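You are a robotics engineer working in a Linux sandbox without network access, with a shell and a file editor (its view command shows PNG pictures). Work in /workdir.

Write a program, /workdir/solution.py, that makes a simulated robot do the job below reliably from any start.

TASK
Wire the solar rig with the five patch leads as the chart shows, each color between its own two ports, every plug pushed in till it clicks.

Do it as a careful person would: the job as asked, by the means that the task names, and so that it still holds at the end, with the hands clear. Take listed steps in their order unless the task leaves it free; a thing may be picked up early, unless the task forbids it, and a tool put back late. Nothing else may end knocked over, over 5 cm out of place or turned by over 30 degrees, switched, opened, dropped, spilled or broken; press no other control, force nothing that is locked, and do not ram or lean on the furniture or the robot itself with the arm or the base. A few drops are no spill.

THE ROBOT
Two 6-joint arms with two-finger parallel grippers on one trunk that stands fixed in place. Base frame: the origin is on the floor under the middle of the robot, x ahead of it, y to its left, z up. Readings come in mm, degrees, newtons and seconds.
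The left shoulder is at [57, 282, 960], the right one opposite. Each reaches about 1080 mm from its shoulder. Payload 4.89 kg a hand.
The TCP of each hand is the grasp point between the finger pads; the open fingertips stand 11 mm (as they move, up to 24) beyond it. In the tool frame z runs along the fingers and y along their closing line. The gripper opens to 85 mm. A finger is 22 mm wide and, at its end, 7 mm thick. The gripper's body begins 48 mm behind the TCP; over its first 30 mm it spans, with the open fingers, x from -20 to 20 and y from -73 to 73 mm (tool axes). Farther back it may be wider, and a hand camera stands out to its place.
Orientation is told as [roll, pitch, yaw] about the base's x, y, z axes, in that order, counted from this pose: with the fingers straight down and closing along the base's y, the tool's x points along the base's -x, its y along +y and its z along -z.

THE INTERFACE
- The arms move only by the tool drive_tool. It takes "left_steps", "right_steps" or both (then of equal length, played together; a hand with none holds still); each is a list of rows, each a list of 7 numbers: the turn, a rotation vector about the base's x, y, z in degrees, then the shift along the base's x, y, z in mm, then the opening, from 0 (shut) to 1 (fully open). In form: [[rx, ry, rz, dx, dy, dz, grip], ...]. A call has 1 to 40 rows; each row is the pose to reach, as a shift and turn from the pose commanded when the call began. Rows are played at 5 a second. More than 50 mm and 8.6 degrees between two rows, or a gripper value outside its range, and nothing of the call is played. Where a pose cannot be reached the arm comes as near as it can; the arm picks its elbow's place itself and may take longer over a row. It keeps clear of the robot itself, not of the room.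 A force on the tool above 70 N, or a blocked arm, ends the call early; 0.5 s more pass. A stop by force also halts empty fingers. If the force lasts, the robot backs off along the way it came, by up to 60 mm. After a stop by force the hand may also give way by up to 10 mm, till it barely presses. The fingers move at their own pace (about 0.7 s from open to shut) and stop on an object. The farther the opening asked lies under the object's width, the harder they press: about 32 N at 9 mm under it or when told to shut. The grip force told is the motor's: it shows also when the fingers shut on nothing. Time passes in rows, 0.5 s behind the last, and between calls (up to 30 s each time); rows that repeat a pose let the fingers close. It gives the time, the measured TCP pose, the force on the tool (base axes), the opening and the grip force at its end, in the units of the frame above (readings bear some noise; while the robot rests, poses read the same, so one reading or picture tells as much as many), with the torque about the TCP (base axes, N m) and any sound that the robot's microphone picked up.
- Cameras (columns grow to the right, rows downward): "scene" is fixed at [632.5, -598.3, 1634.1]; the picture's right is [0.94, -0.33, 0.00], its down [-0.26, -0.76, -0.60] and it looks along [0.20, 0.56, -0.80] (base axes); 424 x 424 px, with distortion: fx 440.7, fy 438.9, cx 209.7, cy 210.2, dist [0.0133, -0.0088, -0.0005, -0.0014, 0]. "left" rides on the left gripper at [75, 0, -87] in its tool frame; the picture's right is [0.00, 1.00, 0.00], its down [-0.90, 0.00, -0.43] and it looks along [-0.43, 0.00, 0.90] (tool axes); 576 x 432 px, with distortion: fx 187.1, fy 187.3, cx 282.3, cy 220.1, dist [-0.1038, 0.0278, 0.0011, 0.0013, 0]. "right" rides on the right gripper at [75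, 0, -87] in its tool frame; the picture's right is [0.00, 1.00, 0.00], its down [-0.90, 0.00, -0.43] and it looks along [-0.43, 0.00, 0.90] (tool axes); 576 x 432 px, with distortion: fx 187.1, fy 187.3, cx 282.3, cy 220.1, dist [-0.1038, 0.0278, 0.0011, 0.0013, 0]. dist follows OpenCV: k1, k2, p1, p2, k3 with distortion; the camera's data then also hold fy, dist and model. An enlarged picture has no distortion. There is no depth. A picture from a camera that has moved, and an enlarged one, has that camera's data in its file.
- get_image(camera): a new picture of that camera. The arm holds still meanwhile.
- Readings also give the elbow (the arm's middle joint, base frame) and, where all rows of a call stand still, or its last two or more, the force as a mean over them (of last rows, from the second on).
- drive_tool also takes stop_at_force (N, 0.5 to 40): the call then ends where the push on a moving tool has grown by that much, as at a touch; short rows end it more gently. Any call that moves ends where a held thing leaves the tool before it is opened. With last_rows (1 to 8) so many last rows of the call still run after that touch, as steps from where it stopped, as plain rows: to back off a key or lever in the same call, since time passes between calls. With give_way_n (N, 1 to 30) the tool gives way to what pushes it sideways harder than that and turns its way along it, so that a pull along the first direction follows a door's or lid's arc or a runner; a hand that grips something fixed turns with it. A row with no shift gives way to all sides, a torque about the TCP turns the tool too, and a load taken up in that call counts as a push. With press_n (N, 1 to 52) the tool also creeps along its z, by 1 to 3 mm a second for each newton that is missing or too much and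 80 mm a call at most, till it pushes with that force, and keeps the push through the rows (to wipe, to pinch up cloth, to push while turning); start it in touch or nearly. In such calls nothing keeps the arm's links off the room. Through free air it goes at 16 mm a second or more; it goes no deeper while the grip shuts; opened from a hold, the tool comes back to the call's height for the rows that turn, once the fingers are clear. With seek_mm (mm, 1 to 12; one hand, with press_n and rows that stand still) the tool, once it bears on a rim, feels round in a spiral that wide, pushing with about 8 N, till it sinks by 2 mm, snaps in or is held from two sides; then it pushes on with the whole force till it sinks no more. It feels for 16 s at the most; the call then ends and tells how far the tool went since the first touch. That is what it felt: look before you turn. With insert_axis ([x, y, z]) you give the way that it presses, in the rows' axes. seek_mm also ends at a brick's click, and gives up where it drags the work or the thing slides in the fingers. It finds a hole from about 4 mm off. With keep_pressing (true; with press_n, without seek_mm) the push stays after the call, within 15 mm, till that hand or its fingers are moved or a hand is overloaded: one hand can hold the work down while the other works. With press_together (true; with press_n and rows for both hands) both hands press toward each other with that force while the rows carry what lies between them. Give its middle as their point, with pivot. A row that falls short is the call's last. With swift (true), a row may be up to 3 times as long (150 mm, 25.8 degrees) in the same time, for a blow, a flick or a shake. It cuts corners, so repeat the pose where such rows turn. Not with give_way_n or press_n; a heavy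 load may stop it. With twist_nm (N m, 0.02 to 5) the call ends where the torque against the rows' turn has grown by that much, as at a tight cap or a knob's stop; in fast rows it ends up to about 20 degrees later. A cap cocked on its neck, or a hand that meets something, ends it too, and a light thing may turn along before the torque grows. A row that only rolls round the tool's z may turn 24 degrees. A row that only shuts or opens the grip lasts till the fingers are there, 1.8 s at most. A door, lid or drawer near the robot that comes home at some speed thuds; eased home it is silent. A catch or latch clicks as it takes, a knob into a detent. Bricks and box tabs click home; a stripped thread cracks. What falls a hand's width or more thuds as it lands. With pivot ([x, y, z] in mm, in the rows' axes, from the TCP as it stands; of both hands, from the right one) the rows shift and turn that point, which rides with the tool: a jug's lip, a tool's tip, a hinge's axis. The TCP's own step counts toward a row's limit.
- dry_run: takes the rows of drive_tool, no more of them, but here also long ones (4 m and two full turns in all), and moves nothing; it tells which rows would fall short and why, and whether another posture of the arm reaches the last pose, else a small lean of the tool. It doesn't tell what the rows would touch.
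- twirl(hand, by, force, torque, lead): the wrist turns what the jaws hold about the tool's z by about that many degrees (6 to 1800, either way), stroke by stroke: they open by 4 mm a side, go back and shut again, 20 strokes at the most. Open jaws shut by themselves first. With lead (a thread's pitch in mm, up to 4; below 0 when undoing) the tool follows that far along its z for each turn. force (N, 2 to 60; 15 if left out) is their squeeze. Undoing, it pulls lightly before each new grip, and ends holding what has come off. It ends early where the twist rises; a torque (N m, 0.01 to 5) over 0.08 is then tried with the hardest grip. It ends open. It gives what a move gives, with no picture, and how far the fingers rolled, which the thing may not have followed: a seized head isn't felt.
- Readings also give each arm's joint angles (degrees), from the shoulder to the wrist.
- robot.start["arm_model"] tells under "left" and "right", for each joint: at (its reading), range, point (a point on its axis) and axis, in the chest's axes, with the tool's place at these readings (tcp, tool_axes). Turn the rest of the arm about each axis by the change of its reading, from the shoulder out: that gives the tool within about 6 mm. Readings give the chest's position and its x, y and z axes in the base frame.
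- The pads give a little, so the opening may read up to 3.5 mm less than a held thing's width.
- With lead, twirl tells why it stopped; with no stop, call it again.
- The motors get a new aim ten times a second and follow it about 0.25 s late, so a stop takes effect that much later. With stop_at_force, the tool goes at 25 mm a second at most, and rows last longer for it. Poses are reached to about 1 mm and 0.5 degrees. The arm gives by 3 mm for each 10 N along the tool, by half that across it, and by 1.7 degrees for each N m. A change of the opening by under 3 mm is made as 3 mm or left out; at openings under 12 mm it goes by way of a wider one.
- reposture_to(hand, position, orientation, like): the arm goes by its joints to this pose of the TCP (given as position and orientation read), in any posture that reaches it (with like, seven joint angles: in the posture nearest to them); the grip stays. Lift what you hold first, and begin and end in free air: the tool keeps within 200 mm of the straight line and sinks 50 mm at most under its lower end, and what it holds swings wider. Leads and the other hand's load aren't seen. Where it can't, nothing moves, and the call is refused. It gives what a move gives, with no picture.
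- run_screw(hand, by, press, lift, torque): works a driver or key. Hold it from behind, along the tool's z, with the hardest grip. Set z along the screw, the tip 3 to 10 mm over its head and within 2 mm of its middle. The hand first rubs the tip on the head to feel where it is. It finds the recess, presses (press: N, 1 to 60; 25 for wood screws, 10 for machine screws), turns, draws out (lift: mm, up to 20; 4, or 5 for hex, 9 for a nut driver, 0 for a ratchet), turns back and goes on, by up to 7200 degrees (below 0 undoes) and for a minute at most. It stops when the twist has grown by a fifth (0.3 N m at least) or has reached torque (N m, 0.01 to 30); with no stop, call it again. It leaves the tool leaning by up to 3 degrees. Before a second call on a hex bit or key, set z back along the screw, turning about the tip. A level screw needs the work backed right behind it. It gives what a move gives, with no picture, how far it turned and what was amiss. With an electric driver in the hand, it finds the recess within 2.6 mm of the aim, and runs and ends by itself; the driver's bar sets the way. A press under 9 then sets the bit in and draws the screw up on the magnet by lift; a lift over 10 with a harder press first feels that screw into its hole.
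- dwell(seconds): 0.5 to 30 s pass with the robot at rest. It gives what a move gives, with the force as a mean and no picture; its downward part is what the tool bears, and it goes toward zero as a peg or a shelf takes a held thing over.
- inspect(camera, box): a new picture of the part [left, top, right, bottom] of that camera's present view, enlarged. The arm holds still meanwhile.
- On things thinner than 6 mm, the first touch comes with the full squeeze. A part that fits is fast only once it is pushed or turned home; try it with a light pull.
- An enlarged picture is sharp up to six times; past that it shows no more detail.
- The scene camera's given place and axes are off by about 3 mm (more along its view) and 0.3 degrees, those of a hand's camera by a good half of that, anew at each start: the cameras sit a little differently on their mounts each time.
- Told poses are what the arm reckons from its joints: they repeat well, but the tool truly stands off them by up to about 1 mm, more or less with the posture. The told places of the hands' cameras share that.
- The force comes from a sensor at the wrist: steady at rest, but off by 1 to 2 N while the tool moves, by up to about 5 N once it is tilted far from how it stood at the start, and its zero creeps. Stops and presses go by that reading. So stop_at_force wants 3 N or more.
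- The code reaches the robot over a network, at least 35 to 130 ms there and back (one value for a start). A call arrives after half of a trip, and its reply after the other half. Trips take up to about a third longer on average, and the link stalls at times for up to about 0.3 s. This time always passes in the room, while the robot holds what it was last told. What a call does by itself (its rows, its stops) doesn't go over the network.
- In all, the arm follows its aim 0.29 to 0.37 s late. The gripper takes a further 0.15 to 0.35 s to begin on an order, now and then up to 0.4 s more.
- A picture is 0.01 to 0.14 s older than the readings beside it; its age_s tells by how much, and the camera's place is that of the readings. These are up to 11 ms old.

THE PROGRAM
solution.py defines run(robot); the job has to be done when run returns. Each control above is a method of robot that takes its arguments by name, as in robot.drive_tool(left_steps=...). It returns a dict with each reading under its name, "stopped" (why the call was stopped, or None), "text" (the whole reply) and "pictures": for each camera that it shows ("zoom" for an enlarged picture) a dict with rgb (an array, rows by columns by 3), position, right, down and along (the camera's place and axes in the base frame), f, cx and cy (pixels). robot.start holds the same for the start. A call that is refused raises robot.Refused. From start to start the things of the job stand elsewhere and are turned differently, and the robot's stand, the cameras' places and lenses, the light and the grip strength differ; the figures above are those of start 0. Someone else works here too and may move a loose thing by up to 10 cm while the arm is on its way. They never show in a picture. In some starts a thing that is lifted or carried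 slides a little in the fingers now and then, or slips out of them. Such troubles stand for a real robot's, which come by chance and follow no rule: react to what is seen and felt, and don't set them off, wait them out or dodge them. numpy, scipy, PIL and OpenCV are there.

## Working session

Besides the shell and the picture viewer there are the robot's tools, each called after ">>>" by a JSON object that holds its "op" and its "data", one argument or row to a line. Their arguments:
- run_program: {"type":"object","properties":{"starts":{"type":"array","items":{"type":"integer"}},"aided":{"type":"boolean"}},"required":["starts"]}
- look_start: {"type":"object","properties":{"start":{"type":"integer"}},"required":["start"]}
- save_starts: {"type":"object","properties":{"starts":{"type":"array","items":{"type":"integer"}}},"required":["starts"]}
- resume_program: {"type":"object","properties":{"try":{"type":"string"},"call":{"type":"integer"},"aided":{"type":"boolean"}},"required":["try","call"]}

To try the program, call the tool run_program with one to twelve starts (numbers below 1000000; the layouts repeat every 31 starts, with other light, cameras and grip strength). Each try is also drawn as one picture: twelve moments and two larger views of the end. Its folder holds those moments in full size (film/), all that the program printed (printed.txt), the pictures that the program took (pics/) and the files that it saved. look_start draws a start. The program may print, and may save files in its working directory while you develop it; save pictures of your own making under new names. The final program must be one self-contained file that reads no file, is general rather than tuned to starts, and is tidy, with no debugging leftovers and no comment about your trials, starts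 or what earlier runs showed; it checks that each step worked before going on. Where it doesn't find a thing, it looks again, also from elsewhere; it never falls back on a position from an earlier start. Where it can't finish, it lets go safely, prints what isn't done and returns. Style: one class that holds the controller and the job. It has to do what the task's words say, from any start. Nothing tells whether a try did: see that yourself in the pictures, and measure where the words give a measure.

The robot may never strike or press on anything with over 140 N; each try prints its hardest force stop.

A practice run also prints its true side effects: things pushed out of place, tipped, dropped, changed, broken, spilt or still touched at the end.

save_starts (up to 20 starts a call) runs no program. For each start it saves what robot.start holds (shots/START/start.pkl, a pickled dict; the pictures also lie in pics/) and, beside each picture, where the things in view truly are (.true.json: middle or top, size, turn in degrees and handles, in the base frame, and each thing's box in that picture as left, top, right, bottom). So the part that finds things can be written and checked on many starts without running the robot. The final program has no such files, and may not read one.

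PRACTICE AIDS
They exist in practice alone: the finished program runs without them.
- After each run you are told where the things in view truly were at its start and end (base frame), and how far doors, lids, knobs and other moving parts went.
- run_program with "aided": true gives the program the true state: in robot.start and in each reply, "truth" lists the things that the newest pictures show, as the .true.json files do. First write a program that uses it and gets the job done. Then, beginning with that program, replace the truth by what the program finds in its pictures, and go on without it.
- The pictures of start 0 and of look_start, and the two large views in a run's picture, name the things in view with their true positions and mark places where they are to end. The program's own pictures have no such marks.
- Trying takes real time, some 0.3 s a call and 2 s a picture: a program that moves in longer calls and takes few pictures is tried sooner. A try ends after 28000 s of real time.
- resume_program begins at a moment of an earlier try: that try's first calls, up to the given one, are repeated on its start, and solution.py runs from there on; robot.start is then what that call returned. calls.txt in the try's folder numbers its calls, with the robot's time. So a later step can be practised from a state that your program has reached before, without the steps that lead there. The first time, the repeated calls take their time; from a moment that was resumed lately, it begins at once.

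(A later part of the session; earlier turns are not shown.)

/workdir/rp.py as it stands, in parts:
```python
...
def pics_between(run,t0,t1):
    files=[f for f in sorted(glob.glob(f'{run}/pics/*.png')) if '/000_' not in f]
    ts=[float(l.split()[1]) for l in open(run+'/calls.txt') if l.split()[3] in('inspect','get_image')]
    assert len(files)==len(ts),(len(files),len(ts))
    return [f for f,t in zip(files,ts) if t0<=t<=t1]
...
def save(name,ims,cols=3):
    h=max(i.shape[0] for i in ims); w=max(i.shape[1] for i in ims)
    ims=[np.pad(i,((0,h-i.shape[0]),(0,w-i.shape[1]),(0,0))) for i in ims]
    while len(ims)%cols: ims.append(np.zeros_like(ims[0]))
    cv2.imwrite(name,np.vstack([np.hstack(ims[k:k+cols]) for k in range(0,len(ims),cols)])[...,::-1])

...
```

```bash
cd /workdir && ls runs | tail -12 && cat runs/014_start11/printed.txt && grep -v "spot\|^check\|^rig\|^state" runs/014_start11/log.txt | cut -c1-170 | sed -n 1,200p
```

```text
011_start18
011_start19
011_start8
011_start9
012_start18
013_start10
014_start10
014_start11
014_start15
014_start18
014_start20
014_start21
Setback: the blue plug is not where it was seen
Setback: the blue plug is not where it was seen
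Setback: the right hand fell short: stopped in row 3 (right hand): the force on the tool changed by as much as was asked; the commanded pose now lies on the row's line, as far along as the tool got
All ten plugs are in.
calib left 20 [-3.9 -2.   1.2  0.6 -0.6  0.9  0.8 -0.1 -0.1  0.1] [849.6   9.3 777.2] 11.6 [0.3 0.7 0.8]
calib right 20 [-5.6 -3.8  1.   0.6 -0.9  0.1 -0.5 -0.  -0.  -0.1] [848.3   7.2 777. ] 11.58 [0.2 0.6 0.9]
covered ['REGULATOR LOAD', 'ROUTER POWER']
== SOLAR OUT left 68.2
close [655.9 258.4 746.5] [ 0.1 -0.3 32.7] 1.0
touch [ 0.7  0.5 -0.7]
low [-0.1  0.4  1.7] [-0.2 -0.1 32.7] 0.81
width 12.8 40.7
held [-0.1  1.   0.3] 0.04 0.8
held [ 0.2  0.1 -0.5] -0.47 0.86
sight [-0.   0.1  0.1] tips [-0.  -1.1 -4.4]
   heard/stopped 97.9 snap None
press 21 True 10.1 [-0.   0.7] [-21.3   3.    3.8] 12.8
bottom 0.06
covered ['REGULATOR LOAD', 'ROUTER POWER']
== BATTERY DC left 107.4
close [720.4  85.5 746.4] [ 0.4 -0.8 14.7] 1.0
touch [ 0.   0.8 -0.8]
low [-0.8  0.1  1.9] [-0.3  0.4 14.6] 1.0
width 12.8 40.6
held [-0.4  0.8  0.5] 0.33 0.92
held [ 1.   0.4 -0.7] -0.61 0.96
sight [-0.   0.1  0.2] tips [-0.5 -1.2 -4. ]
   heard/stopped 139.5 snap None
press 21 True 10.46 [-0.   0.1] [-15.4   2.4   4.1] 12.8
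bottom 0.66
covered ['REGULATOR PANEL', 'REGULATOR LOAD', 'ROUTER POWER']
== REGULATOR BATTERY left 148.9
close [748.  -18.9 747.5] [ -0.    1.3 -31.3] 1.0
touch [ 0.  -0.  -2.1]
low [-0.3 -0.1  1.4] [ -0.2   5.3 -31.4] 1.0
width 12.8 40.5
held [ 0.2  1.2 -0. ] 1.32 0.89
held [ 0.6  0.2 -0.2] -0.21 0.95
sight [-0.   0.1  0.2] tips [-0.4 -1.4 -5.5]
   heard/stopped 181.7 snap None
press 21 True 10.05 [0.2 0.5] [-20.4   4.9   5.3] 12.8
bottom 0.05
covered ['REGULATOR PANEL', 'ROUTER POWER']
== REGULATOR LOAD left 190.3
close [725.4  25.9 746.5] [ 0.2 -0.8 39.6] 1.0
touch [ 0.5  0.3 -0.6]
low [-0.3  0.2  1.4] [-0.4 -0.1 39.4] 1.0
width 12.8 40.7
held [-0.1  0.8  0.3] 0.38 0.96
held [ 0.7  0.5 -0.6] -0.51 0.94
sight [-0.   0.2  0.1] tips [-0.1 -1.3 -3.9]
   heard/stopped 220.8 snap None
press 21 True 10.17 [-0.3  0.2] [-20.3   5.2   3.9] 12.8
bottom 0.26
covered ['REGULATOR PANEL', 'ROUTER POWER']
== LOGGER USB right 236.6
close [ 804.  -281.1  746. ] [-0.   0.2 23.8] 1.0
touch [-0.4 -0.1 -1.5]
low [ 0.8 -0.1  0.5] [ 0.1  0.1 23.7] 1.0
width 16.8 40.5
held [ 1.3 -0.3 -0.8] -0.67 0.92
held [ 0.2 -0.1 -1.5] -4.02 0.94
SLIP [ 0.2 -0.1 -1.5] -4.02 1.19 -0.93
sight [0.  0.2 0.4] tips [-1.8  0.3 -2.2]
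   heard/stopped 265.4 snap None
press 21 True 9.68 [-0.2  0.2] [-21.6   1.6   3.8] 17.2
bottom 0.68
covered ['REGULATOR PANEL', 'ROUTER POWER', 'ROUTER LAN']
== CAMERA LAN right 274.9
close [ 831.4 -218.   747.6] [ 0.1 -1.7 11.7] 1.0
touch [-0.2 -0.1 -1.6]
low [0.1 0.3 0.6] [-0.1 -0.  11.6] 1.0
width 14.8 40.9
held [ 1.3 -0.4 -0.9] -0.6 0.97
held [ 1.1  0.3 -1. ] -0.82 0.99
sight [0.  0.2 0.4] tips [-0.8  0.2 -4.6]
   heard/stopped 300.0 snap None
press 21 True 13.11 [0.  0.8] [-19.7  -0.4   5.1] 14.8
bottom 0.11
covered ['REGULATOR PANEL', 'ROUTER POWER', 'ROUTER LAN']
== ROUTER USB right 309.0
close [ 778.1 -167.   746.4] [ 0.5  0.6 63.8] 1.0
touch [-0.4  0.4 -2. ]
low [ 0.  -0.5  0.9] [ 0.4  3.6 63.7] 1.0
width 16.8 41.0
held [ 0.5  0.6 -0.3] 0.68 0.91
held [ 0.  -1.1 -0.1] -0.33 0.94
sight [0.  0.  0.7] tips [-0.8  0.5 -4.1]
   heard/stopped 335.9 snap None
press 21 True 10.42 [0.3 0.1] [-22.5  -0.8   3.1] 16.8
bottom 1.42
covered ['REGULATOR PANEL', 'ROUTER POWER', 'ROUTER LAN']
== REGULATOR PANEL left 351.0
close [721.5 164.8 746.5] [ -0.2  -0.1 -11.7] 0.99
touch [-0.2 -0.3 -1. ]
low [-1.   0.2  1.5] [  0.1   0.1 -11.7] 0.72
width 13.2 41.0
held [0.2 1.1 0.1] -0.84 0.76
held [ 0.1 -0.1  0.5] -0.22 0.88
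sight [ 0.  -0.1  0.4] tips [-0.9 -1.  -3.7]
press 21 False 6.41 [-0.2 -0.4] [-20.1   3.5   3.9] 12.8
   heard/stopped 385.1 snap None
press 25 True 10.64 [-0.1 -0.3] [-23.5   3.1   3.8] 12.8
bottom 0.67
covered ['ROUTER POWER', 'ROUTER LAN']
== ROUTER POWER left 394.0
close [802.2 -64.5 746.3] [-0.4 -1.1 38.1] 1.0
touch [-0.   0.1 -0.2]
low [-0.4 -0.1  1.4] [-0.3 -0.2 38. ] 0.98
width 12.8 40.3
held [0.3 0.7 0.1] -0.27 0.91
held [0.2 0.6 0.1] -0.42 0.91
sight [0.  0.2 0.2] tips [-1.  -1.4 -3. ]
   heard/stopped 420.1 snap None
press 21 True 10.24 [ 0.  -0.1] [-20.    3.7   3.6] 12.8
bottom 0.24
covered []
== ROUTER LAN right 437.1
HITCH 442.1 the blue plug is not where it was seen
covered ['ROUTER LAN']
== ROUTER LAN right 447.4
close [836.8 -52.8 747.1] [ 4.5  0.6 14. ] 0.45
HITCH 450.8 the blue plug is not where it was seen
covered ['ROUTER LAN']
draw 31 [-160.7 -102.4] [-0.3 -0.9] 34.24
touch [-0.2 -0.1 -0.8]
cord 3.2
covered ['ROUTER LAN']
== ROUTER LAN right 477.4
close [792.9 -72.8 749. ] [-3.7  1.  19.7] 0.93
touch [-0.8  0.3 -3.5]
low [ 4.2 -4.7 -0.3] [-0.2  1.6 18.3] 0.52
width 15.2 40.9
held [ 2.5 -0.3 -0.7] 3.01 0.72
   heard/stopped 495.0 None stopped in row 3 (right hand): the force on the tool changed by as much as was asked; the commanded pose now lies on the row's line, as far al
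HITCH 495.0 the right hand fell short: stopped in row 3 (right hand): the force on the tool changed by as much as was asked; the commanded pose now lies on the row's line
covered ['ROUTER LAN']
== ROUTER LAN right 504.9
close [814.6 -94.5 749.6] [0.7 2.1 4.5] 0.87
touch [ 0.1  1.1 -4.6]
low [ 1.   1.6 -0.4] [ 0.9  1.  -0.1] 0.87
width 15.2 40.4
held [ 1.7 -0.5 -1.1] -1.62 0.9
held [ 1.   0.1 -0.3] -0.71 0.97
sight [0.  0.1 0.9] tips [ 0.1  0.4 -6.5]
   heard/stopped 528.9 snap None
press 21 True 11.54 [0.1 1.1] [-21.1  -0.8   3.2] 15.2
bottom -1.46
```

```bash
cd /workdir && cat rp.py stats.py && ls runs/014_start11 runs/014_start11/film && ls runs/014_start11/pics | wc -l
```

```text
import json,glob,cv2,numpy as np,re,main as m
from scipy.spatial.transform import Rotation
def load(path, mount=np.zeros(6), tint=m.BENCH_TINT):
    d=json.load(open(path[:-4]+'.json')); rgb=cv2.imread(path)[...,::-1]
    axes=np.column_stack([d['right'],d['down'],d['along']])
    told=m.frame(np.array(d['position'],float),Rotation.from_matrix(axes).as_matrix())
    return m.Picture(np.float32(rgb/tint),m.nudged(told,mount),np.array([d['f'],d.get('fy',d['f'])]),np.array([d['cx'],d['cy']]),d.get('dist',np.zeros(5)))
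def pics_between(run,t0,t1):
    files=[f for f in sorted(glob.glob(f'{run}/pics/*.png')) if '/000_' not in f]
    ts=[float(l.split()[1]) for l in open(run+'/calls.txt') if l.split()[3] in('inspect','get_image')]
    assert len(files)==len(ts),(len(files),len(ts))
    return [f for f,t in zip(files,ts) if t0<=t<=t1]
def mount_of(run,hand):
    l=[x for x in open(run+'/log.txt') if x.startswith('calib '+hand)][-1]
    return np.array([float(v) for v in l.split('[')[1].split(']')[0].split()])[4:]
def draw(pic,plug,color,col=(255,255,255),im=None):
    im=np.clip(pic.rgb,0,255).astype(np.uint8).copy() if im is None else im
    for part in m.plug_hulls(m.CHART[color][0])[:2]:
        poly=m.outline(pic,plug,part,5)[2]
        cv2.polylines(im,[np.int32(poly*16)],True,col,1,cv2.LINE_AA,4)
    return im
def save(name,ims,cols=3):
    h=max(i.shape[0] for i in ims); w=max(i.shape[1] for i in ims)
    ims=[np.pad(i,((0,h-i.shape[0]),(0,w-i.shape[1]),(0,0))) for i in ims]
    while len(ims)%cols: ims.append(np.zeros_like(ims[0]))
    cv2.imwrite(name,np.vstack([np.hstack(ims[k:k+cols]) for k in range(0,len(ims),cols)])[...,::-1])

def fake(run,hand):
    j=m.SolarRigJob.__new__(m.SolarRigJob); j.hand=hand; j.seated=set()
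    l=[x for x in open(run+'/log.txt') if x.startswith('calib '+hand)][-1]
    p=[float(v) for v in l.split('[')[2].split(']')[0].split()]; yaw=float(l.split(']')[2].split()[0])
    j.rigs={hand:m.pose(*p,yaw=yaw)}
    return j
import sys,glob,re,numpy as np
def nums(s): return [float(x) for x in re.findall(r'-?\d+\.?\d*(?:e-?\d+)?', s)]
A={k:[] for k in ('close','low','held','check','bottom','touch')}
for d in sorted(glob.glob(sys.argv[1])):
    L=open(d+'/log.txt').read().splitlines()
    cur=None; forces=[]; notes=[]
    for l in L:
        k=l.split()[0]
        if k=='==': cur=l[3:]
        if k in A: A[k].append(nums(l))
        if k=='press' and 'True' in l: forces.append(int(nums(l)[0]))
        if k=='press' and 'False' in l and nums(l)[1]<2.5: notes.append(f'{cur}: MISS {l}')
        if k=='sight' and 'None' in l: notes.append(f'{cur}: port unseen')
        if k in('HITCH','SLIP','NOT','draw','cord') or ('heard' in l and 'snap None' not in l): notes.append(f'{cur}: {l.strip()[:150]}')
    print(d[5:], 'grip', [nums(l)[1] for l in L if l.startswith('width')][:1], forces)
    for n in notes: print('    ',n)
np.set_printoptions(suppress=True,linewidth=150)
if len(sys.argv)>2:
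  for k,v in A.items():
    if v: print(k,len(v)); print(np.round(np.percentile(np.array(v)[:,(3 if k=='close' else 0):],[0,5,50,95,100],axis=0),2).T.tolist())
runs/014_start11:
calls.txt
film
film.png
log.txt
pics
printed.txt
solution.py

runs/014_start11/film:
00_0s.png
01_26s.png
02_52s.png
03_79s.png
04_104s.png
05_141s.png
06_186s.png
07_237s.png
08_295s.png
09_366s.png
10_456s.png
11_557s.png
214
```

```bash
cd /workdir && python3 -c "
import rp,cv2,numpy as np
run='runs/014_start11'
fs=rp.pics_between(run,386,560)
print(len(fs)); print(fs)
ims=[cv2.resize(cv2.imread(f)[...,::-1],(400,300)) for f in fs[:30]]
for i,im in enumerate(ims): cv2.putText(im,fs[i].split('/')[-1][:3],(5,20),0,0.7,(255,255,255),2)
rp.save('v/s11.png',ims,5)
"
```

```text
38
['runs/014_start11/pics/312_zoom.png', 'runs/014_start11/pics/313_zoom.png', 'runs/014_start11/pics/318_zoom.png', 'runs/014_start11/pics/323_zoom.png', 'runs/014_start11/pics/326_zoom.png', 'runs/014_start11/pics/330_zoom.png', 'runs/014_start11/pics/339_zoom.png', 'runs/014_start11/pics/340_zoom.png', 'runs/014_start11/pics/343_zoom.png', 'runs/014_start11/pics/344_zoom.png', 'runs/014_start11/pics/349_zoom.png', 'runs/014_start11/pics/351_zoom.png', 'runs/014_start11/pics/352_zoom.png', 'runs/014_start11/pics/356_zoom.png', 'runs/014_start11/pics/358_zoom.png', 'runs/014_start11/pics/359_zoom.png', 'runs/014_start11/pics/363_zoom.png', 'runs/014_start11/pics/375_zoom.png', 'runs/014_start11/pics/376_zoom.png', 'runs/014_start11/pics/381_zoom.png', 'runs/014_start11/pics/386_zoom.png', 'runs/014_start11/pics/388_zoom.png', 'runs/014_start11/pics/397_zoom.png', 'runs/014_start11/pics/398_zoom.png', 'runs/014_start11/pics/403_zoom.png', 'runs/014_start11/pics/408_zoom.png', 'runs/014_start11/pics/410_zoom.png', 'runs/014_start11/pics/414_zoom.png',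 'runs/014_start11/pics/424_zoom.png', 'runs/014_start11/pics/425_zoom.png', 'runs/014_start11/pics/426_zoom.png', 'runs/014_start11/pics/428_zoom.png', 'runs/014_start11/pics/429_zoom.png', 'runs/014_start11/pics/432_zoom.png', 'runs/014_start11/pics/433_zoom.png', 'runs/014_start11/pics/434_zoom.png', 'runs/014_start11/pics/436_zoom.png', 'runs/014_start11/pics/437_zoom.png']
```

View /workdir/v/s11.png

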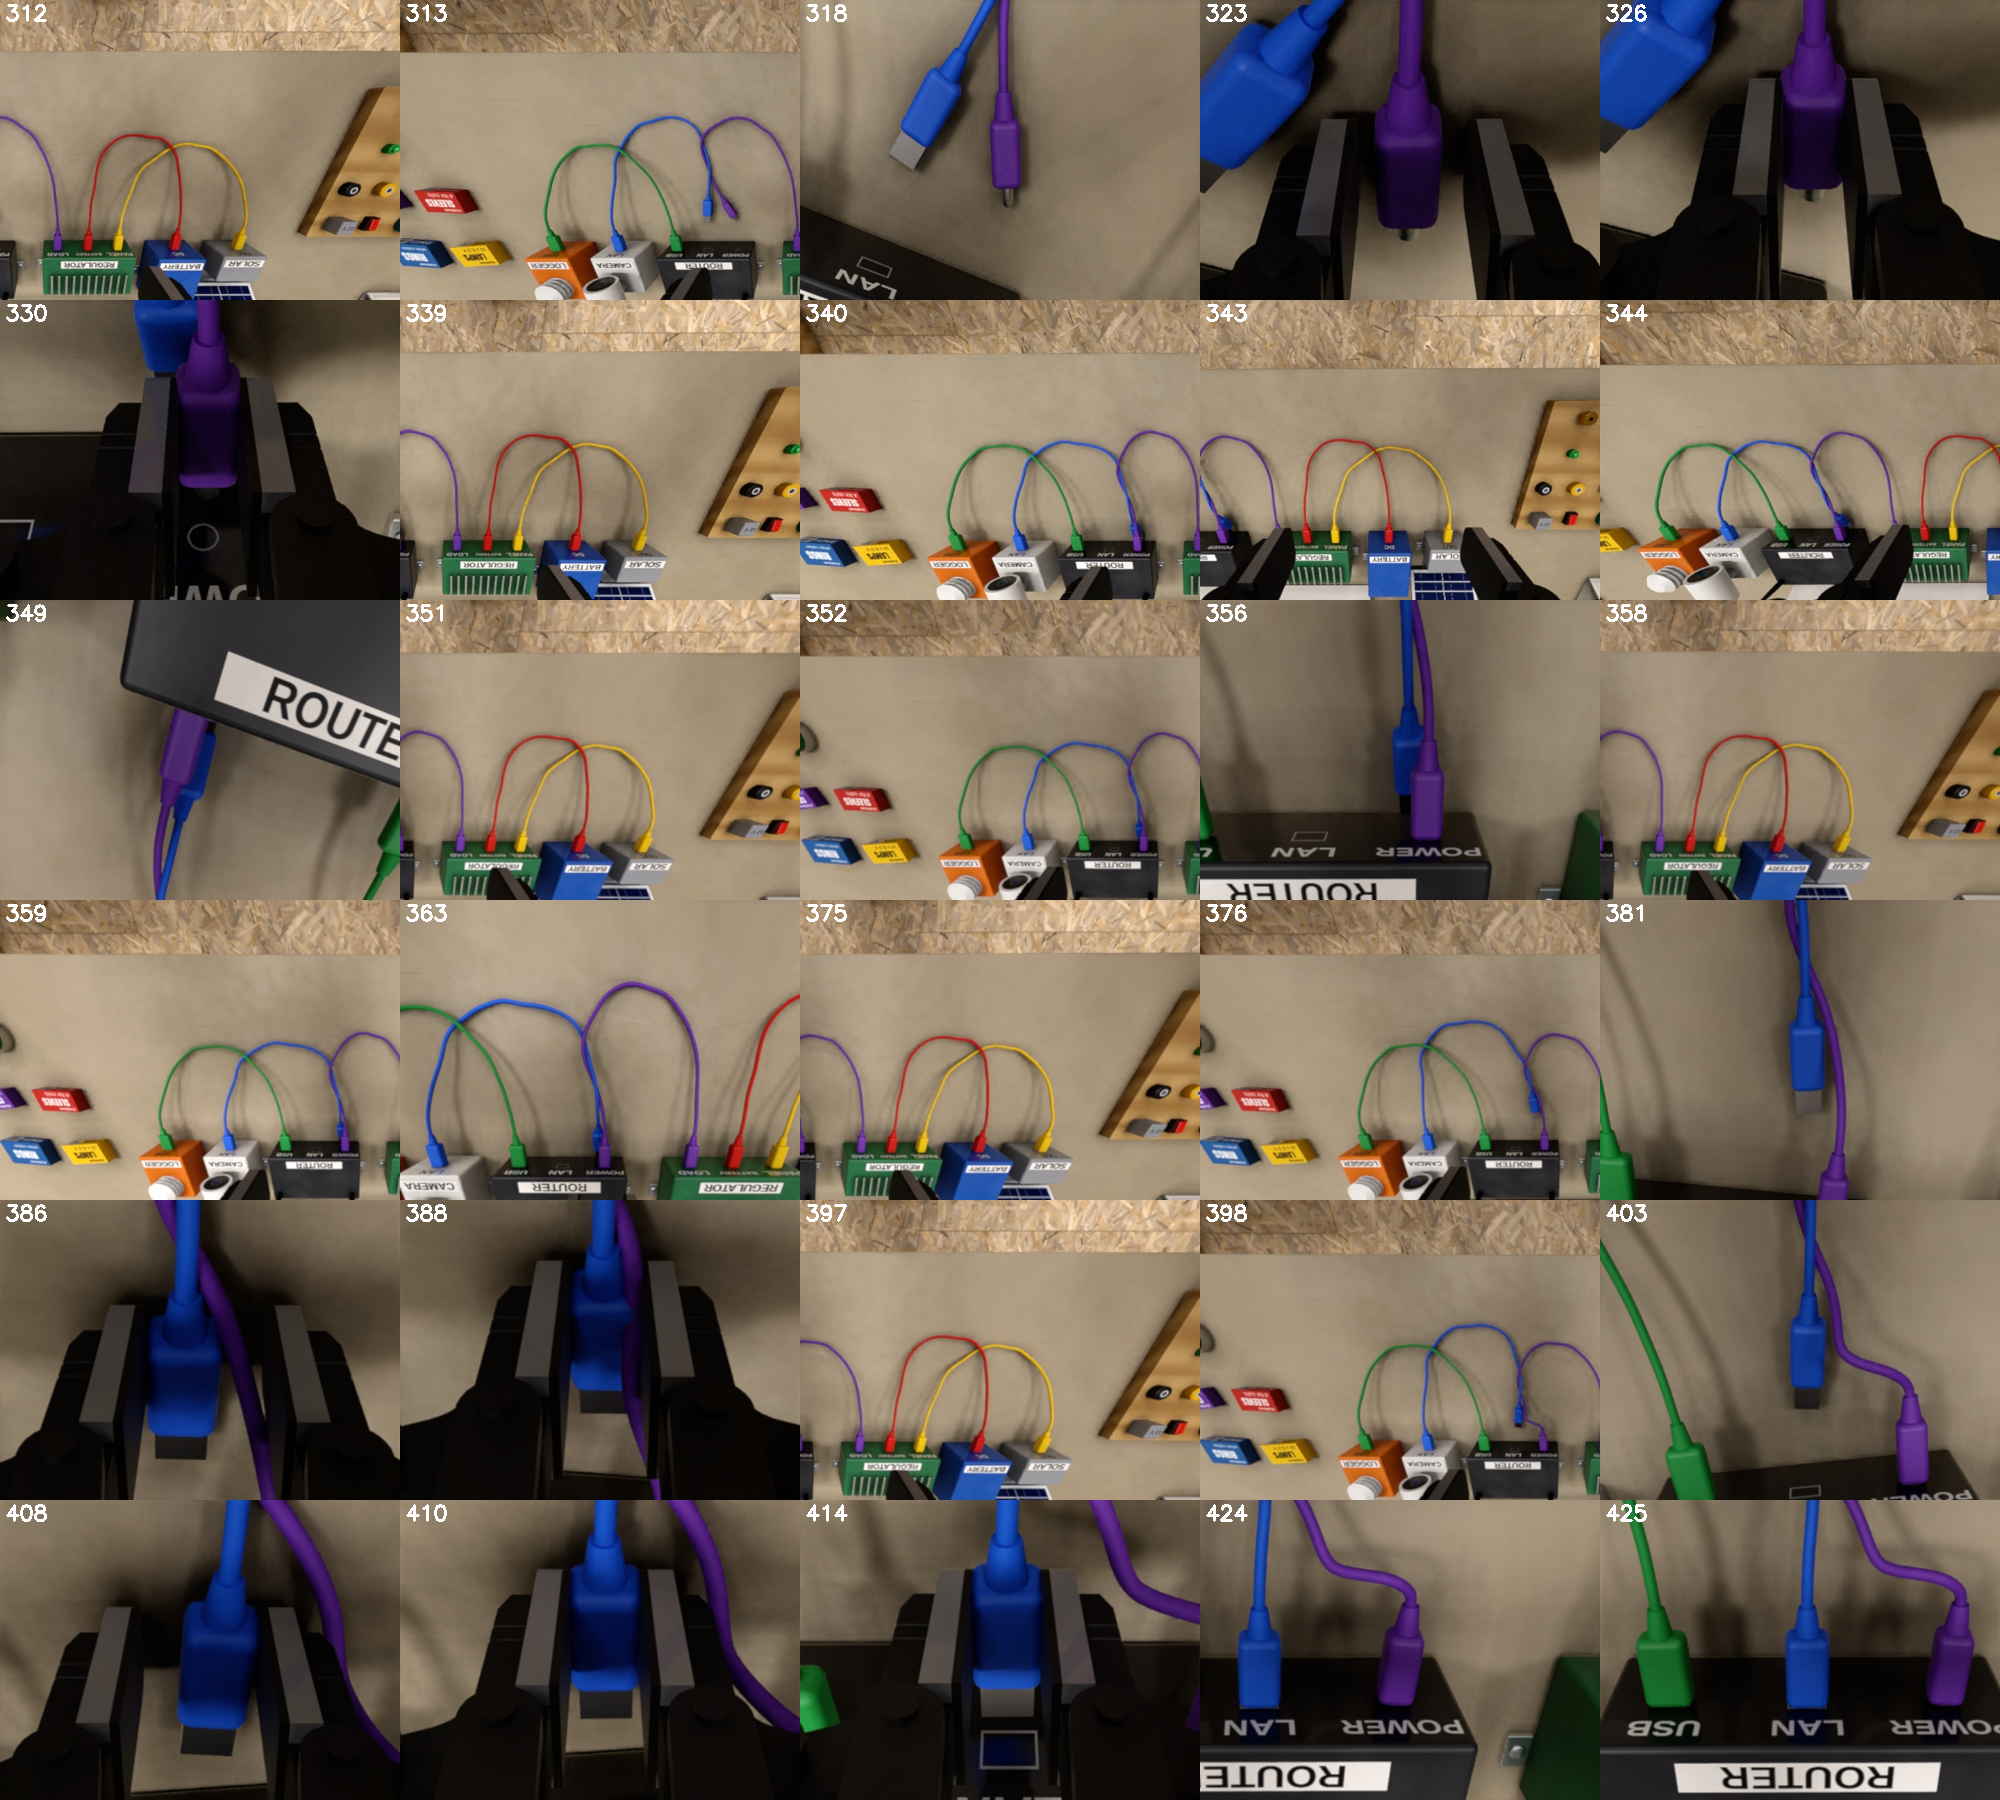

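>>> {"op": "run_program", "data": {
  "starts": [22,23,24,25,26,27,28,29,30]
}}

```text
start 22: the program ran to its end; ended at 537 s after 374 calls; force stops 0; side effects: none; picture: runs/015_start22/film.png
truly, at the start (base frame, mm): yellow patch lead middle [617.0, 389.0, 743.0]; yellow patch plug middle [736.0, 417.0, 746.0], turned -104.0 degrees; yellow patch plug middle [708.0, 307.0, 746.0], turned -104.0 degrees; red patch lead middle [640.0, 148.0, 743.0]; red patch plug middle [722.0, 239.0, 746.0], turned -70.0 degrees; red patch plug middle [761.0, 132.0, 746.0], turned -70.0 degrees; purple patch lead middle [674.0, 40.0, 748.0]; purple patch plug middle [704.0, 158.0, 746.0], turned -44.0 degrees; purple patch plug middle [785.0, 78.0, 746.0], turned -44.0 degrees; blue patch lead middle [631.0, 9.0, 743.0]; blue patch plug middle [754.0, 23.0, 746.0], turned -111.0 degrees; blue patch plug middle [714.0, -84.0, 746.0], turned -111.0 degrees; green patch lead middle [632.0, -161.0, 741.0]; green patch plug middle [754.0, -149.0, 745.0], turned -112.0 degrees; green patch plug middle [711.0, -254.0, 745.0], turned -112.0 degrees; black jack insert middle [652.0, 621.0, 758.0], turned -78.0 degrees
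truly, at the end (base frame, mm): yellow patch lead middle [689.0, 372.0, 758.0]; yellow patch plug middle [765.0, 489.0, 776.0], turned -78.0 degrees; yellow patch plug middle [805.0, 293.0, 776.0], turned -78.0 degrees; red patch lead middle [702.0, 285.0, 757.0]; red patch plug middle [786.0, 386.0, 776.0], turned -78.0 degrees; red patch plug middle [815.0, 244.0, 776.0], turned -78.0 degrees; purple patch lead middle [735.0, 151.0, 765.0]; purple patch plug middle [825.0, 196.0, 776.0], turned -79.0 degrees; purple patch plug middle [846.0, 98.0, 776.0], turned -79.0 degrees; blue patch lead middle [767.0, -43.0, 758.0]; blue patch plug middle [857.0, 49.0, 776.0], turned -78.0 degrees; blue patch plug middle [886.0, -93.0, 776.0], turned -78.0 degrees; green patch lead middle [797.0, -123.0, 762.0]; green patch plug middle [865.0, 0.0, 776.0], turned -79.0 degrees; green patch plug middle [906.0, -197.0, 776.0], turned -77.0 degrees; brass panel nut middle [534.0, 626.0, 765.0], turned -78.0 degrees
Setback: the right hand fell short: out of reach
All ten plugs are in.

start 23: the program ran to its end; ended at 521 s after 351 calls; force stops 0; side effects: none; picture: runs/015_start23/film.png
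truly, at the start (base frame, mm): yellow patch lead middle [577.0, 319.0, 743.0]; yellow patch plug middle [696.0, 346.0, 746.0], turned -105.0 degrees; yellow patch plug middle [667.0, 236.0, 746.0], turned -105.0 degrees; red patch lead middle [630.0, 162.0, 743.0]; red patch plug middle [738.0, 219.0, 746.0], turned -90.0 degrees; red patch plug middle [738.0, 105.0, 746.0], turned -90.0 degrees; purple patch lead middle [655.0, 1.0, 743.0]; purple patch plug middle [767.0, 50.0, 746.0], turned -94.0 degrees; purple patch plug middle [759.0, -64.0, 746.0], turned -94.0 degrees; blue patch lead middle [638.0, -232.0, 743.0]; blue patch plug middle [702.0, -122.0, 746.0], turned -55.0 degrees; blue patch plug middle [755.0, -219.0, 747.0], turned -53.0 degrees; green patch lead middle [686.0, -335.0, 744.0]; green patch plug middle [805.0, -304.0, 745.0], turned -102.0 degrees; green patch plug middle [779.0, -414.0, 745.0], turned -104.0 degrees; grease middle [790.0, -596.0, 750.0], turned -78.0 degrees
truly, at the end (base frame, mm): yellow patch lead middle [688.0, 231.0, 759.0]; yellow patch plug middle [765.0, 348.0, 776.0], turned -78.0 degrees; yellow patch plug middle [805.0, 152.0, 776.0], turned -78.0 degrees; red patch lead middle [699.0, 151.0, 757.0]; red patch plug middle [786.0, 245.0, 776.0], turned -78.0 degrees; red patch plug middle [816.0, 103.0, 776.0], turned -78.0 degrees; purple patch lead middle [731.0, -15.0, 759.0]; purple patch plug middle [825.0, 54.0, 776.0], turned -78.0 degrees; purple patch plug middle [846.0, -44.0, 776.0], turned -78.0 degrees; blue patch lead middle [779.0, -166.0, 759.0]; blue patch plug middle [857.0, -93.0, 776.0], turned -78.0 degrees; blue patch plug middle [886.0, -234.0, 776.0], turned -80.0 degrees; green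 patch lead middle [792.0, -263.0, 761.0]; green patch plug middle [865.0, -142.0, 776.0], turned -78.0 degrees; green patch plug middle [906.0, -338.0, 776.0], turned -78.0 degrees; brass panel nut middle [522.0, 543.0, 765.0], turned -78.0 degrees
Setback: the yellow plug is not held straight
All ten plugs are in.

start 24: the program ran to its end; ended at 481 s after 348 calls; force stops 0; side effects: none; picture: runs/015_start24/film.png
truly, at the start (base frame, mm): yellow patch lead middle [581.0, 368.0, 743.0]; yellow patch plug middle [647.0, 471.0, 746.0], turned -60.0 degrees; yellow patch plug middle [704.0, 372.0, 746.0], turned -60.0 degrees; red patch lead middle [580.0, 125.0, 744.0]; red patch plug middle [664.0, 214.0, 746.0], turned -72.0 degrees; red patch plug middle [700.0, 106.0, 746.0], turned -72.0 degrees; purple patch lead middle [626.0, 104.0, 743.0]; purple patch plug middle [734.0, 162.0, 746.0], turned -89.0 degrees; purple patch plug middle [735.0, 48.0, 746.0], turned -89.0 degrees; blue patch lead middle [618.0, -142.0, 743.0]; blue patch plug middle [675.0, -32.0, 746.0], turned -55.0 degrees; blue patch plug middle [741.0, -125.0, 746.0], turned -55.0 degrees; green patch lead middle [719.0, -278.0, 743.0]; green patch plug middle [807.0, -193.0, 745.0], turned -74.0 degrees; green patch plug middle [839.0, -303.0, 745.0], turned -74.0 degrees; brass panel nut middle [499.0, 590.0, 765.0], turned -78.0 degrees
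truly, at the end (base frame, mm): yellow patch lead middle [653.0, 337.0, 758.0]; yellow patch plug middle [730.0, 454.0, 776.0], turned -78.0 degrees; yellow patch plug middle [770.0, 258.0, 776.0], turned -78.0 degrees; red patch lead middle [663.0, 258.0, 758.0]; red patch plug middle [751.0, 351.0, 776.0], turned -78.0 degrees; red patch plug middle [780.0, 209.0, 776.0], turned -78.0 degrees; purple patch lead middle [696.0, 89.0, 759.0]; purple patch plug middle [790.0, 160.0, 776.0], turned -78.0 degrees; purple patch plug middle [810.0, 62.0, 776.0], turned -79.0 degrees; blue patch lead middle [732.0, -77.0, 758.0]; blue patch plug middle [822.0, 13.0, 776.0], turned -79.0 degrees; blue patch plug middle [851.0, -128.0, 776.0], turned -78.0 degrees; green patch lead middle [753.0, -154.0, 760.0]; green patch plug middle [830.0, -36.0, 776.0], turned -78.0 degrees; green patch plug middle [870.0, -232.0, 776.0], turned -79.0 degrees; brass panel nut middle [499.0, 590.0, 765.0], turned -78.0 degrees
All ten plugs are in.

start 25: the program ran to its end; ended at 488 s after 344 calls; force stops 0; side effects: none; picture: runs/015_start25/film.png
truly, at the start (base frame, mm): yellow patch lead middle [586.0, 229.0, 742.0]; yellow patch plug middle [684.0, 302.0, 746.0], turned -81.0 degrees; yellow patch plug middle [701.0, 189.0, 746.0], turned -81.0 degrees; red patch lead middle [715.0, 29.0, 745.0]; red patch plug middle [753.0, 147.0, 746.0], turned -50.0 degrees; red patch plug middle [826.0, 60.0, 746.0], turned -50.0 degrees; purple patch lead middle [718.0, 3.0, 743.0]; purple patch plug middle [805.0, 89.0, 746.0], turned -73.0 degrees; purple patch plug middle [838.0, -20.0, 746.0], turned -73.0 degrees; blue patch lead middle [676.0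, -83.0, 744.0]; blue patch plug middle [759.0, 9.0, 746.0], turned -69.0 degrees; blue patch plug middle [798.0, -97.0, 746.0], turned -70.0 degrees; green patch lead middle [691.0, -350.0, 741.0]; green patch plug middle [762.0, -250.0, 745.0], turned -63.0 degrees; green patch plug middle [813.0, -352.0, 745.0], turned -63.0 degrees; brass panel nut middle [570.0, 520.0, 765.0], turned -78.0 degrees
truly, at the end (base frame, mm): yellow patch lead middle [724.0, 266.0, 758.0]; yellow patch plug middle [800.0, 383.0, 776.0], turned -78.0 degrees; yellow patch plug middle [841.0, 187.0, 776.0], turned -79.0 degrees; red patch lead middle [738.0, 182.0, 757.0]; red patch plug middle [822.0, 280.0, 776.0], turned -78.0 degrees; red patch plug middle [851.0, 138.0, 776.0], turned -79.0 degrees; purple patch lead middle [767.0, 18.0, 759.0]; purple patch plug middle [861.0, 89.0, 776.0], turned -78.0 degrees; purple patch plug middle [881.0, -9.0, 776.0], turned -78.0 degrees; blue patch lead middle [803.0, -150.0, 758.0]; blue patch plug middle [893.0, -57.0, 776.0], turned -78.0 degrees; blue patch plug middle [922.0, -199.0, 776.0], turned -79.0 degrees; green patch lead middle [824.0, -224.0, 758.0]; green patch plug middle [901.0, -107.0, 776.0], turned -78.0 degrees; green patch plug middle [941.0, -302.0, 776.0], turned -79.0 degrees; brass panel nut middle [558.0, 578.0, 765.0], turned -78.0 degrees
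All ten plugs are in.

start 26: the program ran to its end; ended at 486 s after 348 calls; force stops 0; side effects: none; picture: runs/015_start26/film.png
truly, at the start (base frame, mm): yellow patch lead middle [593.0, 337.0, 743.0]; yellow patch plug middle [640.0, 450.0, 746.0], turned -50.0 degrees; yellow patch plug middle [713.0, 362.0, 746.0], turned -51.0 degrees; red patch lead middle [614.0, 237.0, 744.0]; red patch plug middle [708.0, 315.0, 747.0], turned -79.0 degrees; red patch plug middle [733.0, 202.0, 746.0], turned -78.0 degrees; purple patch lead middle [646.0, 84.0, 745.0]; purple patch plug middle [742.0, 157.0, 747.0], turned -80.0 degrees; purple patch plug middle [764.0, 46.0, 746.0], turned -80.0 degrees; blue patch lead middle [648.0, 88.0, 744.0]; blue patch plug middle [774.0, 99.0, 746.0], turned -111.0 degrees; blue patch plug middle [724.0, -9.0, 747.0], turned -113.0 degrees; green patch lead middle [688.0, -278.0, 743.0]; green patch plug middle [770.0, -188.0, 745.0], turned -70.0 degrees; green patch plug middle [809.0, -295.0, 745.0], turned -70.0 degrees; cut-off relay middle [673.0, 606.0, 766.0], turned -78.0 degrees
truly, at the end (base frame, mm): yellow patch lead middle [653.0, 336.0, 760.0]; yellow patch plug middle [730.0, 454.0, 776.0], turned -78.0 degrees; yellow patch plug middle [770.0, 258.0, 776.0], turned -79.0 degrees; red patch lead middle [664.0, 257.0, 757.0]; red patch plug middle [751.0, 351.0, 776.0], turned -78.0 degrees; red patch plug middle [780.0, 209.0, 776.0], turned -78.0 degrees; purple patch lead middle [696.0, 90.0, 758.0]; purple patch plug middle [790.0, 160.0, 776.0], turned -78.0 degrees; purple patch plug middle [810.0, 62.0, 776.0], turned -78.0 degrees; blue patch lead middle [732.0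, -80.0, 758.0]; blue patch plug middle [822.0, 14.0, 776.0], turned -78.0 degrees; blue patch plug middle [851.0, -128.0, 776.0], turned -78.0 degrees; green patch lead middle [753.0, -153.0, 758.0]; green patch plug middle [830.0, -36.0, 776.0], turned -78.0 degrees; green patch plug middle [870.0, -232.0, 776.0], turned -79.0 degrees; brass panel nut middle [499.0, 590.0, 765.0], turned -78.0 degrees
All ten plugs are in.

start 27: the program ran to its end; ended at 482 s after 344 calls; force stops 0; side effects: none; picture: runs/015_start27/film.png
truly, at the start (base frame, mm): yellow patch lead middle [600.0, 181.0, 743.0]; yellow patch plug middle [695.0, 259.0, 746.0], turned -79.0 degrees; yellow patch plug middle [717.0, 147.0, 746.0], turned -79.0 degrees; red patch lead middle [646.0, 158.0, 744.0]; red patch plug middle [747.0, 227.0, 746.0], turned -83.0 degrees; red patch plug middle [760.0, 114.0, 746.0], turned -83.0 degrees; purple patch lead middle [683.0, -26.0, 743.0]; purple patch plug middle [777.0, 51.0, 746.0], turned -78.0 degrees; purple patch plug middle [800.0, -60.0, 746.0], turned -78.0 degrees; blue patch lead middle [654.0, -156.0, 743.0]; blue patch plug middle [771.0, -116.0, 746.0], turned -99.0 degrees; blue patch plug middle [754.0, -229.0, 746.0], turned -99.0 degrees; green patch lead middle [704.0, -398.0, 743.0]; green patch plug middle [777.0, -300.0, 745.0], turned -65.0 degrees; green patch plug middle [826.0, -403.0, 745.0], turned -65.0 degrees; brass panel nut middle [534.0, 484.0, 765.0], turned -78.0 degrees
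truly, at the end (base frame, mm): yellow patch lead middle [688.0, 231.0, 758.0]; yellow patch plug middle [765.0, 348.0, 776.0], turned -78.0 degrees; yellow patch plug middle [805.0, 152.0, 776.0], turned -78.0 degrees; red patch lead middle [698.0, 153.0, 758.0]; red patch plug middle [786.0, 245.0, 776.0], turned -78.0 degrees; red patch plug middle [815.0, 103.0, 776.0], turned -78.0 degrees; purple patch lead middle [731.0, -15.0, 759.0]; purple patch plug middle [825.0, 54.0, 776.0], turned -78.0 degrees; purple patch plug middle [846.0, -44.0, 776.0], turned -78.0 degrees; blue patch lead middle [767.0, -183.0, 758.0]; blue patch plug middle [857.0, -92.0, 776.0], turned -78.0 degrees; blue patch plug middle [886.0, -235.0, 776.0], turned -79.0 degrees; green patch lead middle [788.0, -260.0, 761.0]; green patch plug middle [865.0, -142.0, 776.0], turned -78.0 degrees; green patch plug middle [906.0, -338.0, 776.0], turned -79.0 degrees; brass panel nut middle [522.0, 543.0, 765.0], turned -78.0 degrees
All ten plugs are in.

start 28: the program ran to its end; ended at 499 s after 343 calls; force stops 0; side effects: none; picture: runs/015_start28/film.png
truly, at the start (base frame, mm): yellow patch lead middle [622.0, 324.0, 743.0]; yellow patch plug middle [723.0, 395.0, 746.0], turned -83.0 degrees; yellow patch plug middle [735.0, 282.0, 747.0], turned -80.0 degrees; red patch lead middle [663.0, 222.0, 744.0]; red patch plug middle [783.0, 244.0, 746.0], turned -107.0 degrees; red patch plug middle [750.0, 135.0, 746.0], turned -107.0 degrees; purple patch lead middle [714.0, -20.0, 743.0]; purple patch plug middle [785.0, 79.0, 746.0], turned -65.0 degrees; purple patch plug middle [837.0, -22.0, 746.0], turned -63.0 degrees; blue patch lead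 middle [694.0, -120.0, 744.0]; blue patch plug middle [809.0, -83.0, 747.0], turned -103.0 degrees; blue patch plug middle [796.0, -196.0, 746.0], turned -98.0 degrees; green patch lead middle [803.0, -397.0, 743.0]; green patch plug middle [852.0, -285.0, 745.0], turned -51.0 degrees; green patch plug middle [923.0, -374.0, 745.0], turned -51.0 degrees; brass panel nut middle [570.0, 520.0, 765.0], turned -78.0 degrees
truly, at the end (base frame, mm): yellow patch lead middle [724.0, 265.0, 758.0]; yellow patch plug middle [801.0, 383.0, 776.0], turned -78.0 degrees; yellow patch plug middle [841.0, 187.0, 776.0], turned -78.0 degrees; red patch lead middle [734.0, 188.0, 758.0]; red patch plug middle [822.0, 280.0, 776.0], turned -79.0 degrees; red patch plug middle [851.0, 138.0, 776.0], turned -79.0 degrees; purple patch lead middle [766.0, 20.0, 758.0]; purple patch plug middle [861.0, 89.0, 776.0], turned -78.0 degrees; purple patch plug middle [881.0, -9.0, 776.0], turned -78.0 degrees; blue patch lead middle [803.0, -150.0, 758.0]; blue patch plug middle [893.0, -57.0, 776.0], turned -78.0 degrees; blue patch plug middle [922.0, -199.0, 776.0], turned -79.0 degrees; green patch lead middle [824.0, -224.0, 760.0]; green patch plug middle [901.0, -106.0, 776.0], turned -78.0 degrees; green patch plug middle [941.0, -303.0, 776.0], turned -78.0 degrees; brass panel nut middle [558.0, 578.0, 765.0], turned -78.0 degrees
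All ten plugs are in.

start 29: the program ran to its end; ended at 469 s after 341 calls; force stops 0; side effects: none; picture: runs/015_start29/film.png
truly, at the start (base frame, mm): yellow patch lead middle [649.0, 209.0, 744.0]; yellow patch plug middle [740.0, 290.0, 746.0], turned -76.0 degrees; yellow patch plug middle [768.0, 180.0, 746.0], turned -76.0 degrees; red patch lead middle [674.0, 134.0, 743.0]; red patch plug middle [751.0, 229.0, 746.0], turned -67.0 degrees; red patch plug middle [796.0, 125.0, 746.0], turned -67.0 degrees; purple patch lead middle [718.0, 9.0, 743.0]; purple patch plug middle [812.0, 87.0, 746.0], turned -78.0 degrees; purple patch plug middle [835.0, -25.0, 746.0], turned -78.0 degrees; blue patch lead middle [750.0, -148.0, 743.0]; blue patch plug middle [846.0, -70.0, 746.0], turned -78.0 degrees; blue patch plug middle [869.0, -181.0, 746.0], turned -78.0 degrees; green patch lead middle [760.0, -336.0, 743.0]; green patch plug middle [861.0, -268.0, 745.0], turned -84.0 degrees; green patch plug middle [873.0, -381.0, 745.0], turned -84.0 degrees; brass panel nut middle [570.0, 520.0, 765.0], turned -78.0 degrees
truly, at the end (base frame, mm): yellow patch lead middle [723.0, 266.0, 760.0]; yellow patch plug middle [801.0, 383.0, 776.0], turned -78.0 degrees; yellow patch plug middle [841.0, 187.0, 776.0], turned -79.0 degrees; red patch lead middle [734.0, 186.0, 757.0]; red patch plug middle [822.0, 280.0, 776.0], turned -78.0 degrees; red patch plug middle [851.0, 138.0, 776.0], turned -78.0 degrees; purple patch lead middle [766.0, 20.0, 759.0]; purple patch plug middle [861.0, 89.0, 776.0], turned -78.0 degrees; purple patch plug middle [881.0, -9.0, 776.0], turned -78.0 degrees; blue patch lead middle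 [803.0, -148.0, 758.0]; blue patch plug middle [893.0, -57.0, 776.0], turned -78.0 degrees; blue patch plug middle [922.0, -199.0, 776.0], turned -78.0 degrees; green patch lead middle [824.0, -225.0, 760.0]; green patch plug middle [901.0, -107.0, 776.0], turned -78.0 degrees; green patch plug middle [941.0, -303.0, 776.0], turned -79.0 degrees; brass panel nut middle [558.0, 578.0, 765.0], turned -78.0 degrees
All ten plugs are in.

start 30: the program ran to its end; ended at 499 s after 344 calls; force stops 0; side effects: none; picture: runs/015_start30/film.png
truly, at the start (base frame, mm): yellow patch lead middle [588.0, 327.0, 743.0]; yellow patch plug middle [709.0, 345.0, 746.0], turned -109.0 degrees; yellow patch plug middle [671.0, 237.0, 746.0], turned -109.0 degrees; red patch lead middle [652.0, 133.0, 743.0]; red patch plug middle [737.0, 221.0, 746.0], turned -72.0 degrees; red patch plug middle [773.0, 113.0, 746.0], turned -72.0 degrees; purple patch lead middle [653.0, -51.0, 743.0]; purple patch plug middle [740.0, 35.0, 746.0], turned -73.0 degrees; purple patch plug middle [773.0, -74.0, 746.0], turned -73.0 degrees; blue patch lead middle [678.0, -258.0, 745.0]; blue patch plug middle [714.0, -137.0, 746.0], turned -43.0 degrees; blue patch plug middle [792.0, -220.0, 747.0], turned -42.0 degrees; green patch lead middle [723.0, -330.0, 743.0]; green patch plug middle [837.0, -286.0, 745.0], turned -97.0 degrees; green patch plug middle [823.0, -399.0, 745.0], turned -97.0 degrees; brass panel nut middle [534.0, 484.0, 765.0], turned -78.0 degrees
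truly, at the end (base frame, mm): yellow patch lead middle [688.0, 231.0, 760.0]; yellow patch plug middle [765.0, 348.0, 776.0], turned -78.0 degrees; yellow patch plug middle [805.0, 152.0, 776.0], turned -79.0 degrees; red patch lead middle [699.0, 152.0, 758.0]; red patch plug middle [786.0, 245.0, 776.0], turned -78.0 degrees; red patch plug middle [815.0, 103.0, 776.0], turned -79.0 degrees; purple patch lead middle [731.0, -16.0, 758.0]; purple patch plug middle [825.0, 54.0, 776.0], turned -78.0 degrees; purple patch plug middle [846.0, -44.0, 776.0], turned -78.0 degrees; blue patch lead middle [767.0, -183.0, 758.0]; blue patch plug middle [857.0, -92.0, 776.0], turned -78.0 degrees; blue patch plug middle [887.0, -235.0, 776.0], turned -78.0 degrees; green patch lead middle [788.0, -260.0, 760.0]; green patch plug middle [865.0, -142.0, 776.0], turned -78.0 degrees; green patch plug middle [906.0, -338.0, 776.0], turned -79.0 degrees; brass panel nut middle [522.0, 543.0, 765.0], turned -78.0 degrees
All ten plugs are in.
```

```bash
cd /workdir && python3 stats.py 'runs/015_*' 1; grep -v "spot\|^check\|^rig\|^state" runs/015_start22/log.txt | grep -B8 -A14 HITCH | cut -c1-170;  echo; grep -v "spot\|^check\|^rig\|^state" runs/015_start23/log.txt | grep -B8 -A14 HITCH | cut -c1-170
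```

```text
015_start22 grip [47.7] [21, 21, 25, 25, 21, 25, 25, 25, 21, 21]
     LOGGER USB right 354.9: SLIP [ 0.3 -1.2 -1.3] -0.75 1.1 -0.75
     REGULATOR BATTERY right 401.9: HITCH 422.9 the right hand fell short: out of reach
     CAMERA LAN right 478.8: MISS press 21 False 2.43 [0.3 0.3] [-14.3  -0.6   1.8] 14.9
     CAMERA LAN right 478.8: SLIP [ 1.1 -1.1 -0.4] -5.09 1.07 0.41
015_start23 grip [35.9] [25, 21, 25, 21, 21, 21, 21, 25, 21, 21]
     SOLAR OUT left 69.8: HITCH 81.3 the yellow plug is not held straight
     ROUTER LAN right 297.5: SLIP [-0.3 -0.  -0.5] -3.32 0.14 -0.61
015_start24 grip [42.9] [21, 21, 21, 25, 21, 21, 21, 21, 21, 21]
015_start25 grip [38.5] [21, 25, 21, 21, 21, 21, 21, 21, 21, 25]
015_start26 grip [48.4] [21, 21, 21, 25, 25, 21, 21, 25, 25, 25]
     ROUTER USB right 172.6: SLIP [ 0.4  0.1 -0.5] -2.93 0.63 -0.09
     CAMERA LAN right 219.0: SLIP [ 1.9  0.2 -0.7] -0.63 1.93 0.72
015_start27 grip [56.4] [21, 21, 21, 25, 21, 21, 21, 31, 21, 21]
015_start28 grip [41.5] [21, 21, 21, 21, 21, 21, 21, 21, 25, 21]
     LOGGER USB right 347.8: SLIP [-0.8 -0.2 -0.6] -0.32 -0.16 -0.96
015_start29 grip [41.1] [21, 21, 21, 21, 21, 21, 21, 25, 21, 21]
     ROUTER LAN right 256.8: SLIP [ 0.3 -0.2 -1.4] -1.86 1.15 -0.78
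     LOGGER USB right 327.6: SLIP [-0.1  0.  -0.7] -2.52 0.47 -0.57
015_start30 grip [53.5] [21, 21, 21, 21, 25, 21, 25, 25, 25, 21]
close 92
[[-2.4, -0.6, -0.0, 0.55, 1.9], [-2.7, -1.38, -0.4, 0.4, 0.7], [-62.0, -36.98, 11.25, 41.35, 74.0], [0.8, 0.98, 1.0, 1.0, 1.0]]
low 92
[[-1.6, -1.14, -0.4, 0.2, 3.9], [-2.1, -0.2, 0.1, 0.5, 3.4], [-0.8, 0.2, 1.15, 2.1, 2.8], [-0.8, -0.4, -0.0, 0.4, 8.7], [-0.7, -0.5, 0.0, 1.05, 3.3], [-62.0, -36.98, 11.3, 41.31, 74.0], [0.5, 0.61, 1.0, 1.0, 1.0]]
held 183
[[-1.3, -0.5, 0.3, 1.1, 2.8], [-1.6, -0.9, 0.0, 1.29, 1.7], [-1.4, -0.99, -0.2, 0.59, 1.1], [-5.09, -1.27, -0.46, 0.31, 2.34], [0.38, 0.64, 0.89, 0.98, 0.99]]
check 90
[[-0.1, 0.0, 0.5, 0.8, 1.0], [-0.7, -0.4, 0.0, 0.5, 0.8], [0.0, 0.0, -0.0, 0.0, 0.0], [-1.1, -0.96, 0.05, 0.8, 1.0], [-0.7, -0.26, 0.3, 1.2, 1.5], [-1.8, -0.46, 0.0, 0.55, 0.9], [0.77, 0.79, 0.96, 1.0, 1.0]]
bottom 90
[[-3.63, -0.4, 0.5, 1.06, 2.0]]
touch 92
[[-0.7, -0.44, 0.25, 0.8, 1.3], [-1.1, -0.7, 0.0, 0.65, 0.8], [-2.5, -2.09, -0.45, 0.9, 3.7]]
bottom 1.94
covered ['REGULATOR BATTERY', 'CAMERA LAN']
== REGULATOR BATTERY right 401.9
close [760.9 124.2 746.5] [  0.5  -0.6 -39.2] 1.0
touch [-0.5 -0.7 -0.5]
low [-0.8  0.3  1.3] [  0.2   0.1 -39.2] 0.99
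width 12.7 47.5
held [-0.6 -0.8  0.5] 0.13 0.95
HITCH 422.9 the right hand fell short: out of reach
covered ['REGULATOR BATTERY', 'CAMERA LAN']
== REGULATOR BATTERY left 440.9
close [748.9 212.8 746.2] [ 1.9  0.7 16.9] 0.96
touch [1.3 0.7 2.2]
low [ 1.  -2.1  2.8] [ 8.7  1.1 18.9] 0.99
width 13.2 47.5
held [ 2.3  0.5 -1.3] -0.56 0.93
held [ 0.8 -0.4 -0.4] -1.06 0.99
sight [-0.  -0.2  0.5] tips [-1.4 -0.1 -2.7]
   heard/stopped 465.6 snap None
press 21 True 7.89 [-0.2  1.1] [-19.2   1.5   6.2] 13.2
bottom -2.02
covered []
== CAMERA LAN right 478.8

calib right 20 [-7.4  0.8  1.6  0.6  0.7 -0.6 -2.8  0.   0.1 -0.2] [848.6   8.4 777.6] 11.6 [0.2 0.5 0.8]
covered []
== SOLAR OUT left 69.8
close [695.3 345.7 745.4] [  0.3  -0.7 -14.8] 1.0
touch [ 0.7 -0.2 -0.1]
low [-0.1 -0.2  1.1] [ -0.    0.  -14.9] 0.52
width 12.9 35.9
held [ 1.1  0.  -0.9] -0.86 0.38
HITCH 81.3 the yellow plug is not held straight
covered []
== SOLAR OUT left 88.5
close [695.3 346.1 745.2] [  0.   -0.2 -14.3] 1.0
touch [-0.6 -0.2  0.5]
low [-0.1  0.2  1.3] [ -0.2  -0.  -14.3] 0.56
width 12.9 35.7
held [ 0.7  0.4 -0.3] -0.71 0.45
held [-0.3 -0.4  0.1] 0.03 0.81
sight [-0.  -0.1  0.1] tips [-1.3  0.  -3. ]
press 21 False 8.33 [-0.2  0.4] [-17.3   1.    2.9] 12.9
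   heard/stopped 122.3 snap None
press 25 True 9.84 [ 0.  -0.2] [-25.7   2.4   5. ] 12.9
bottom -0.1
covered []
```

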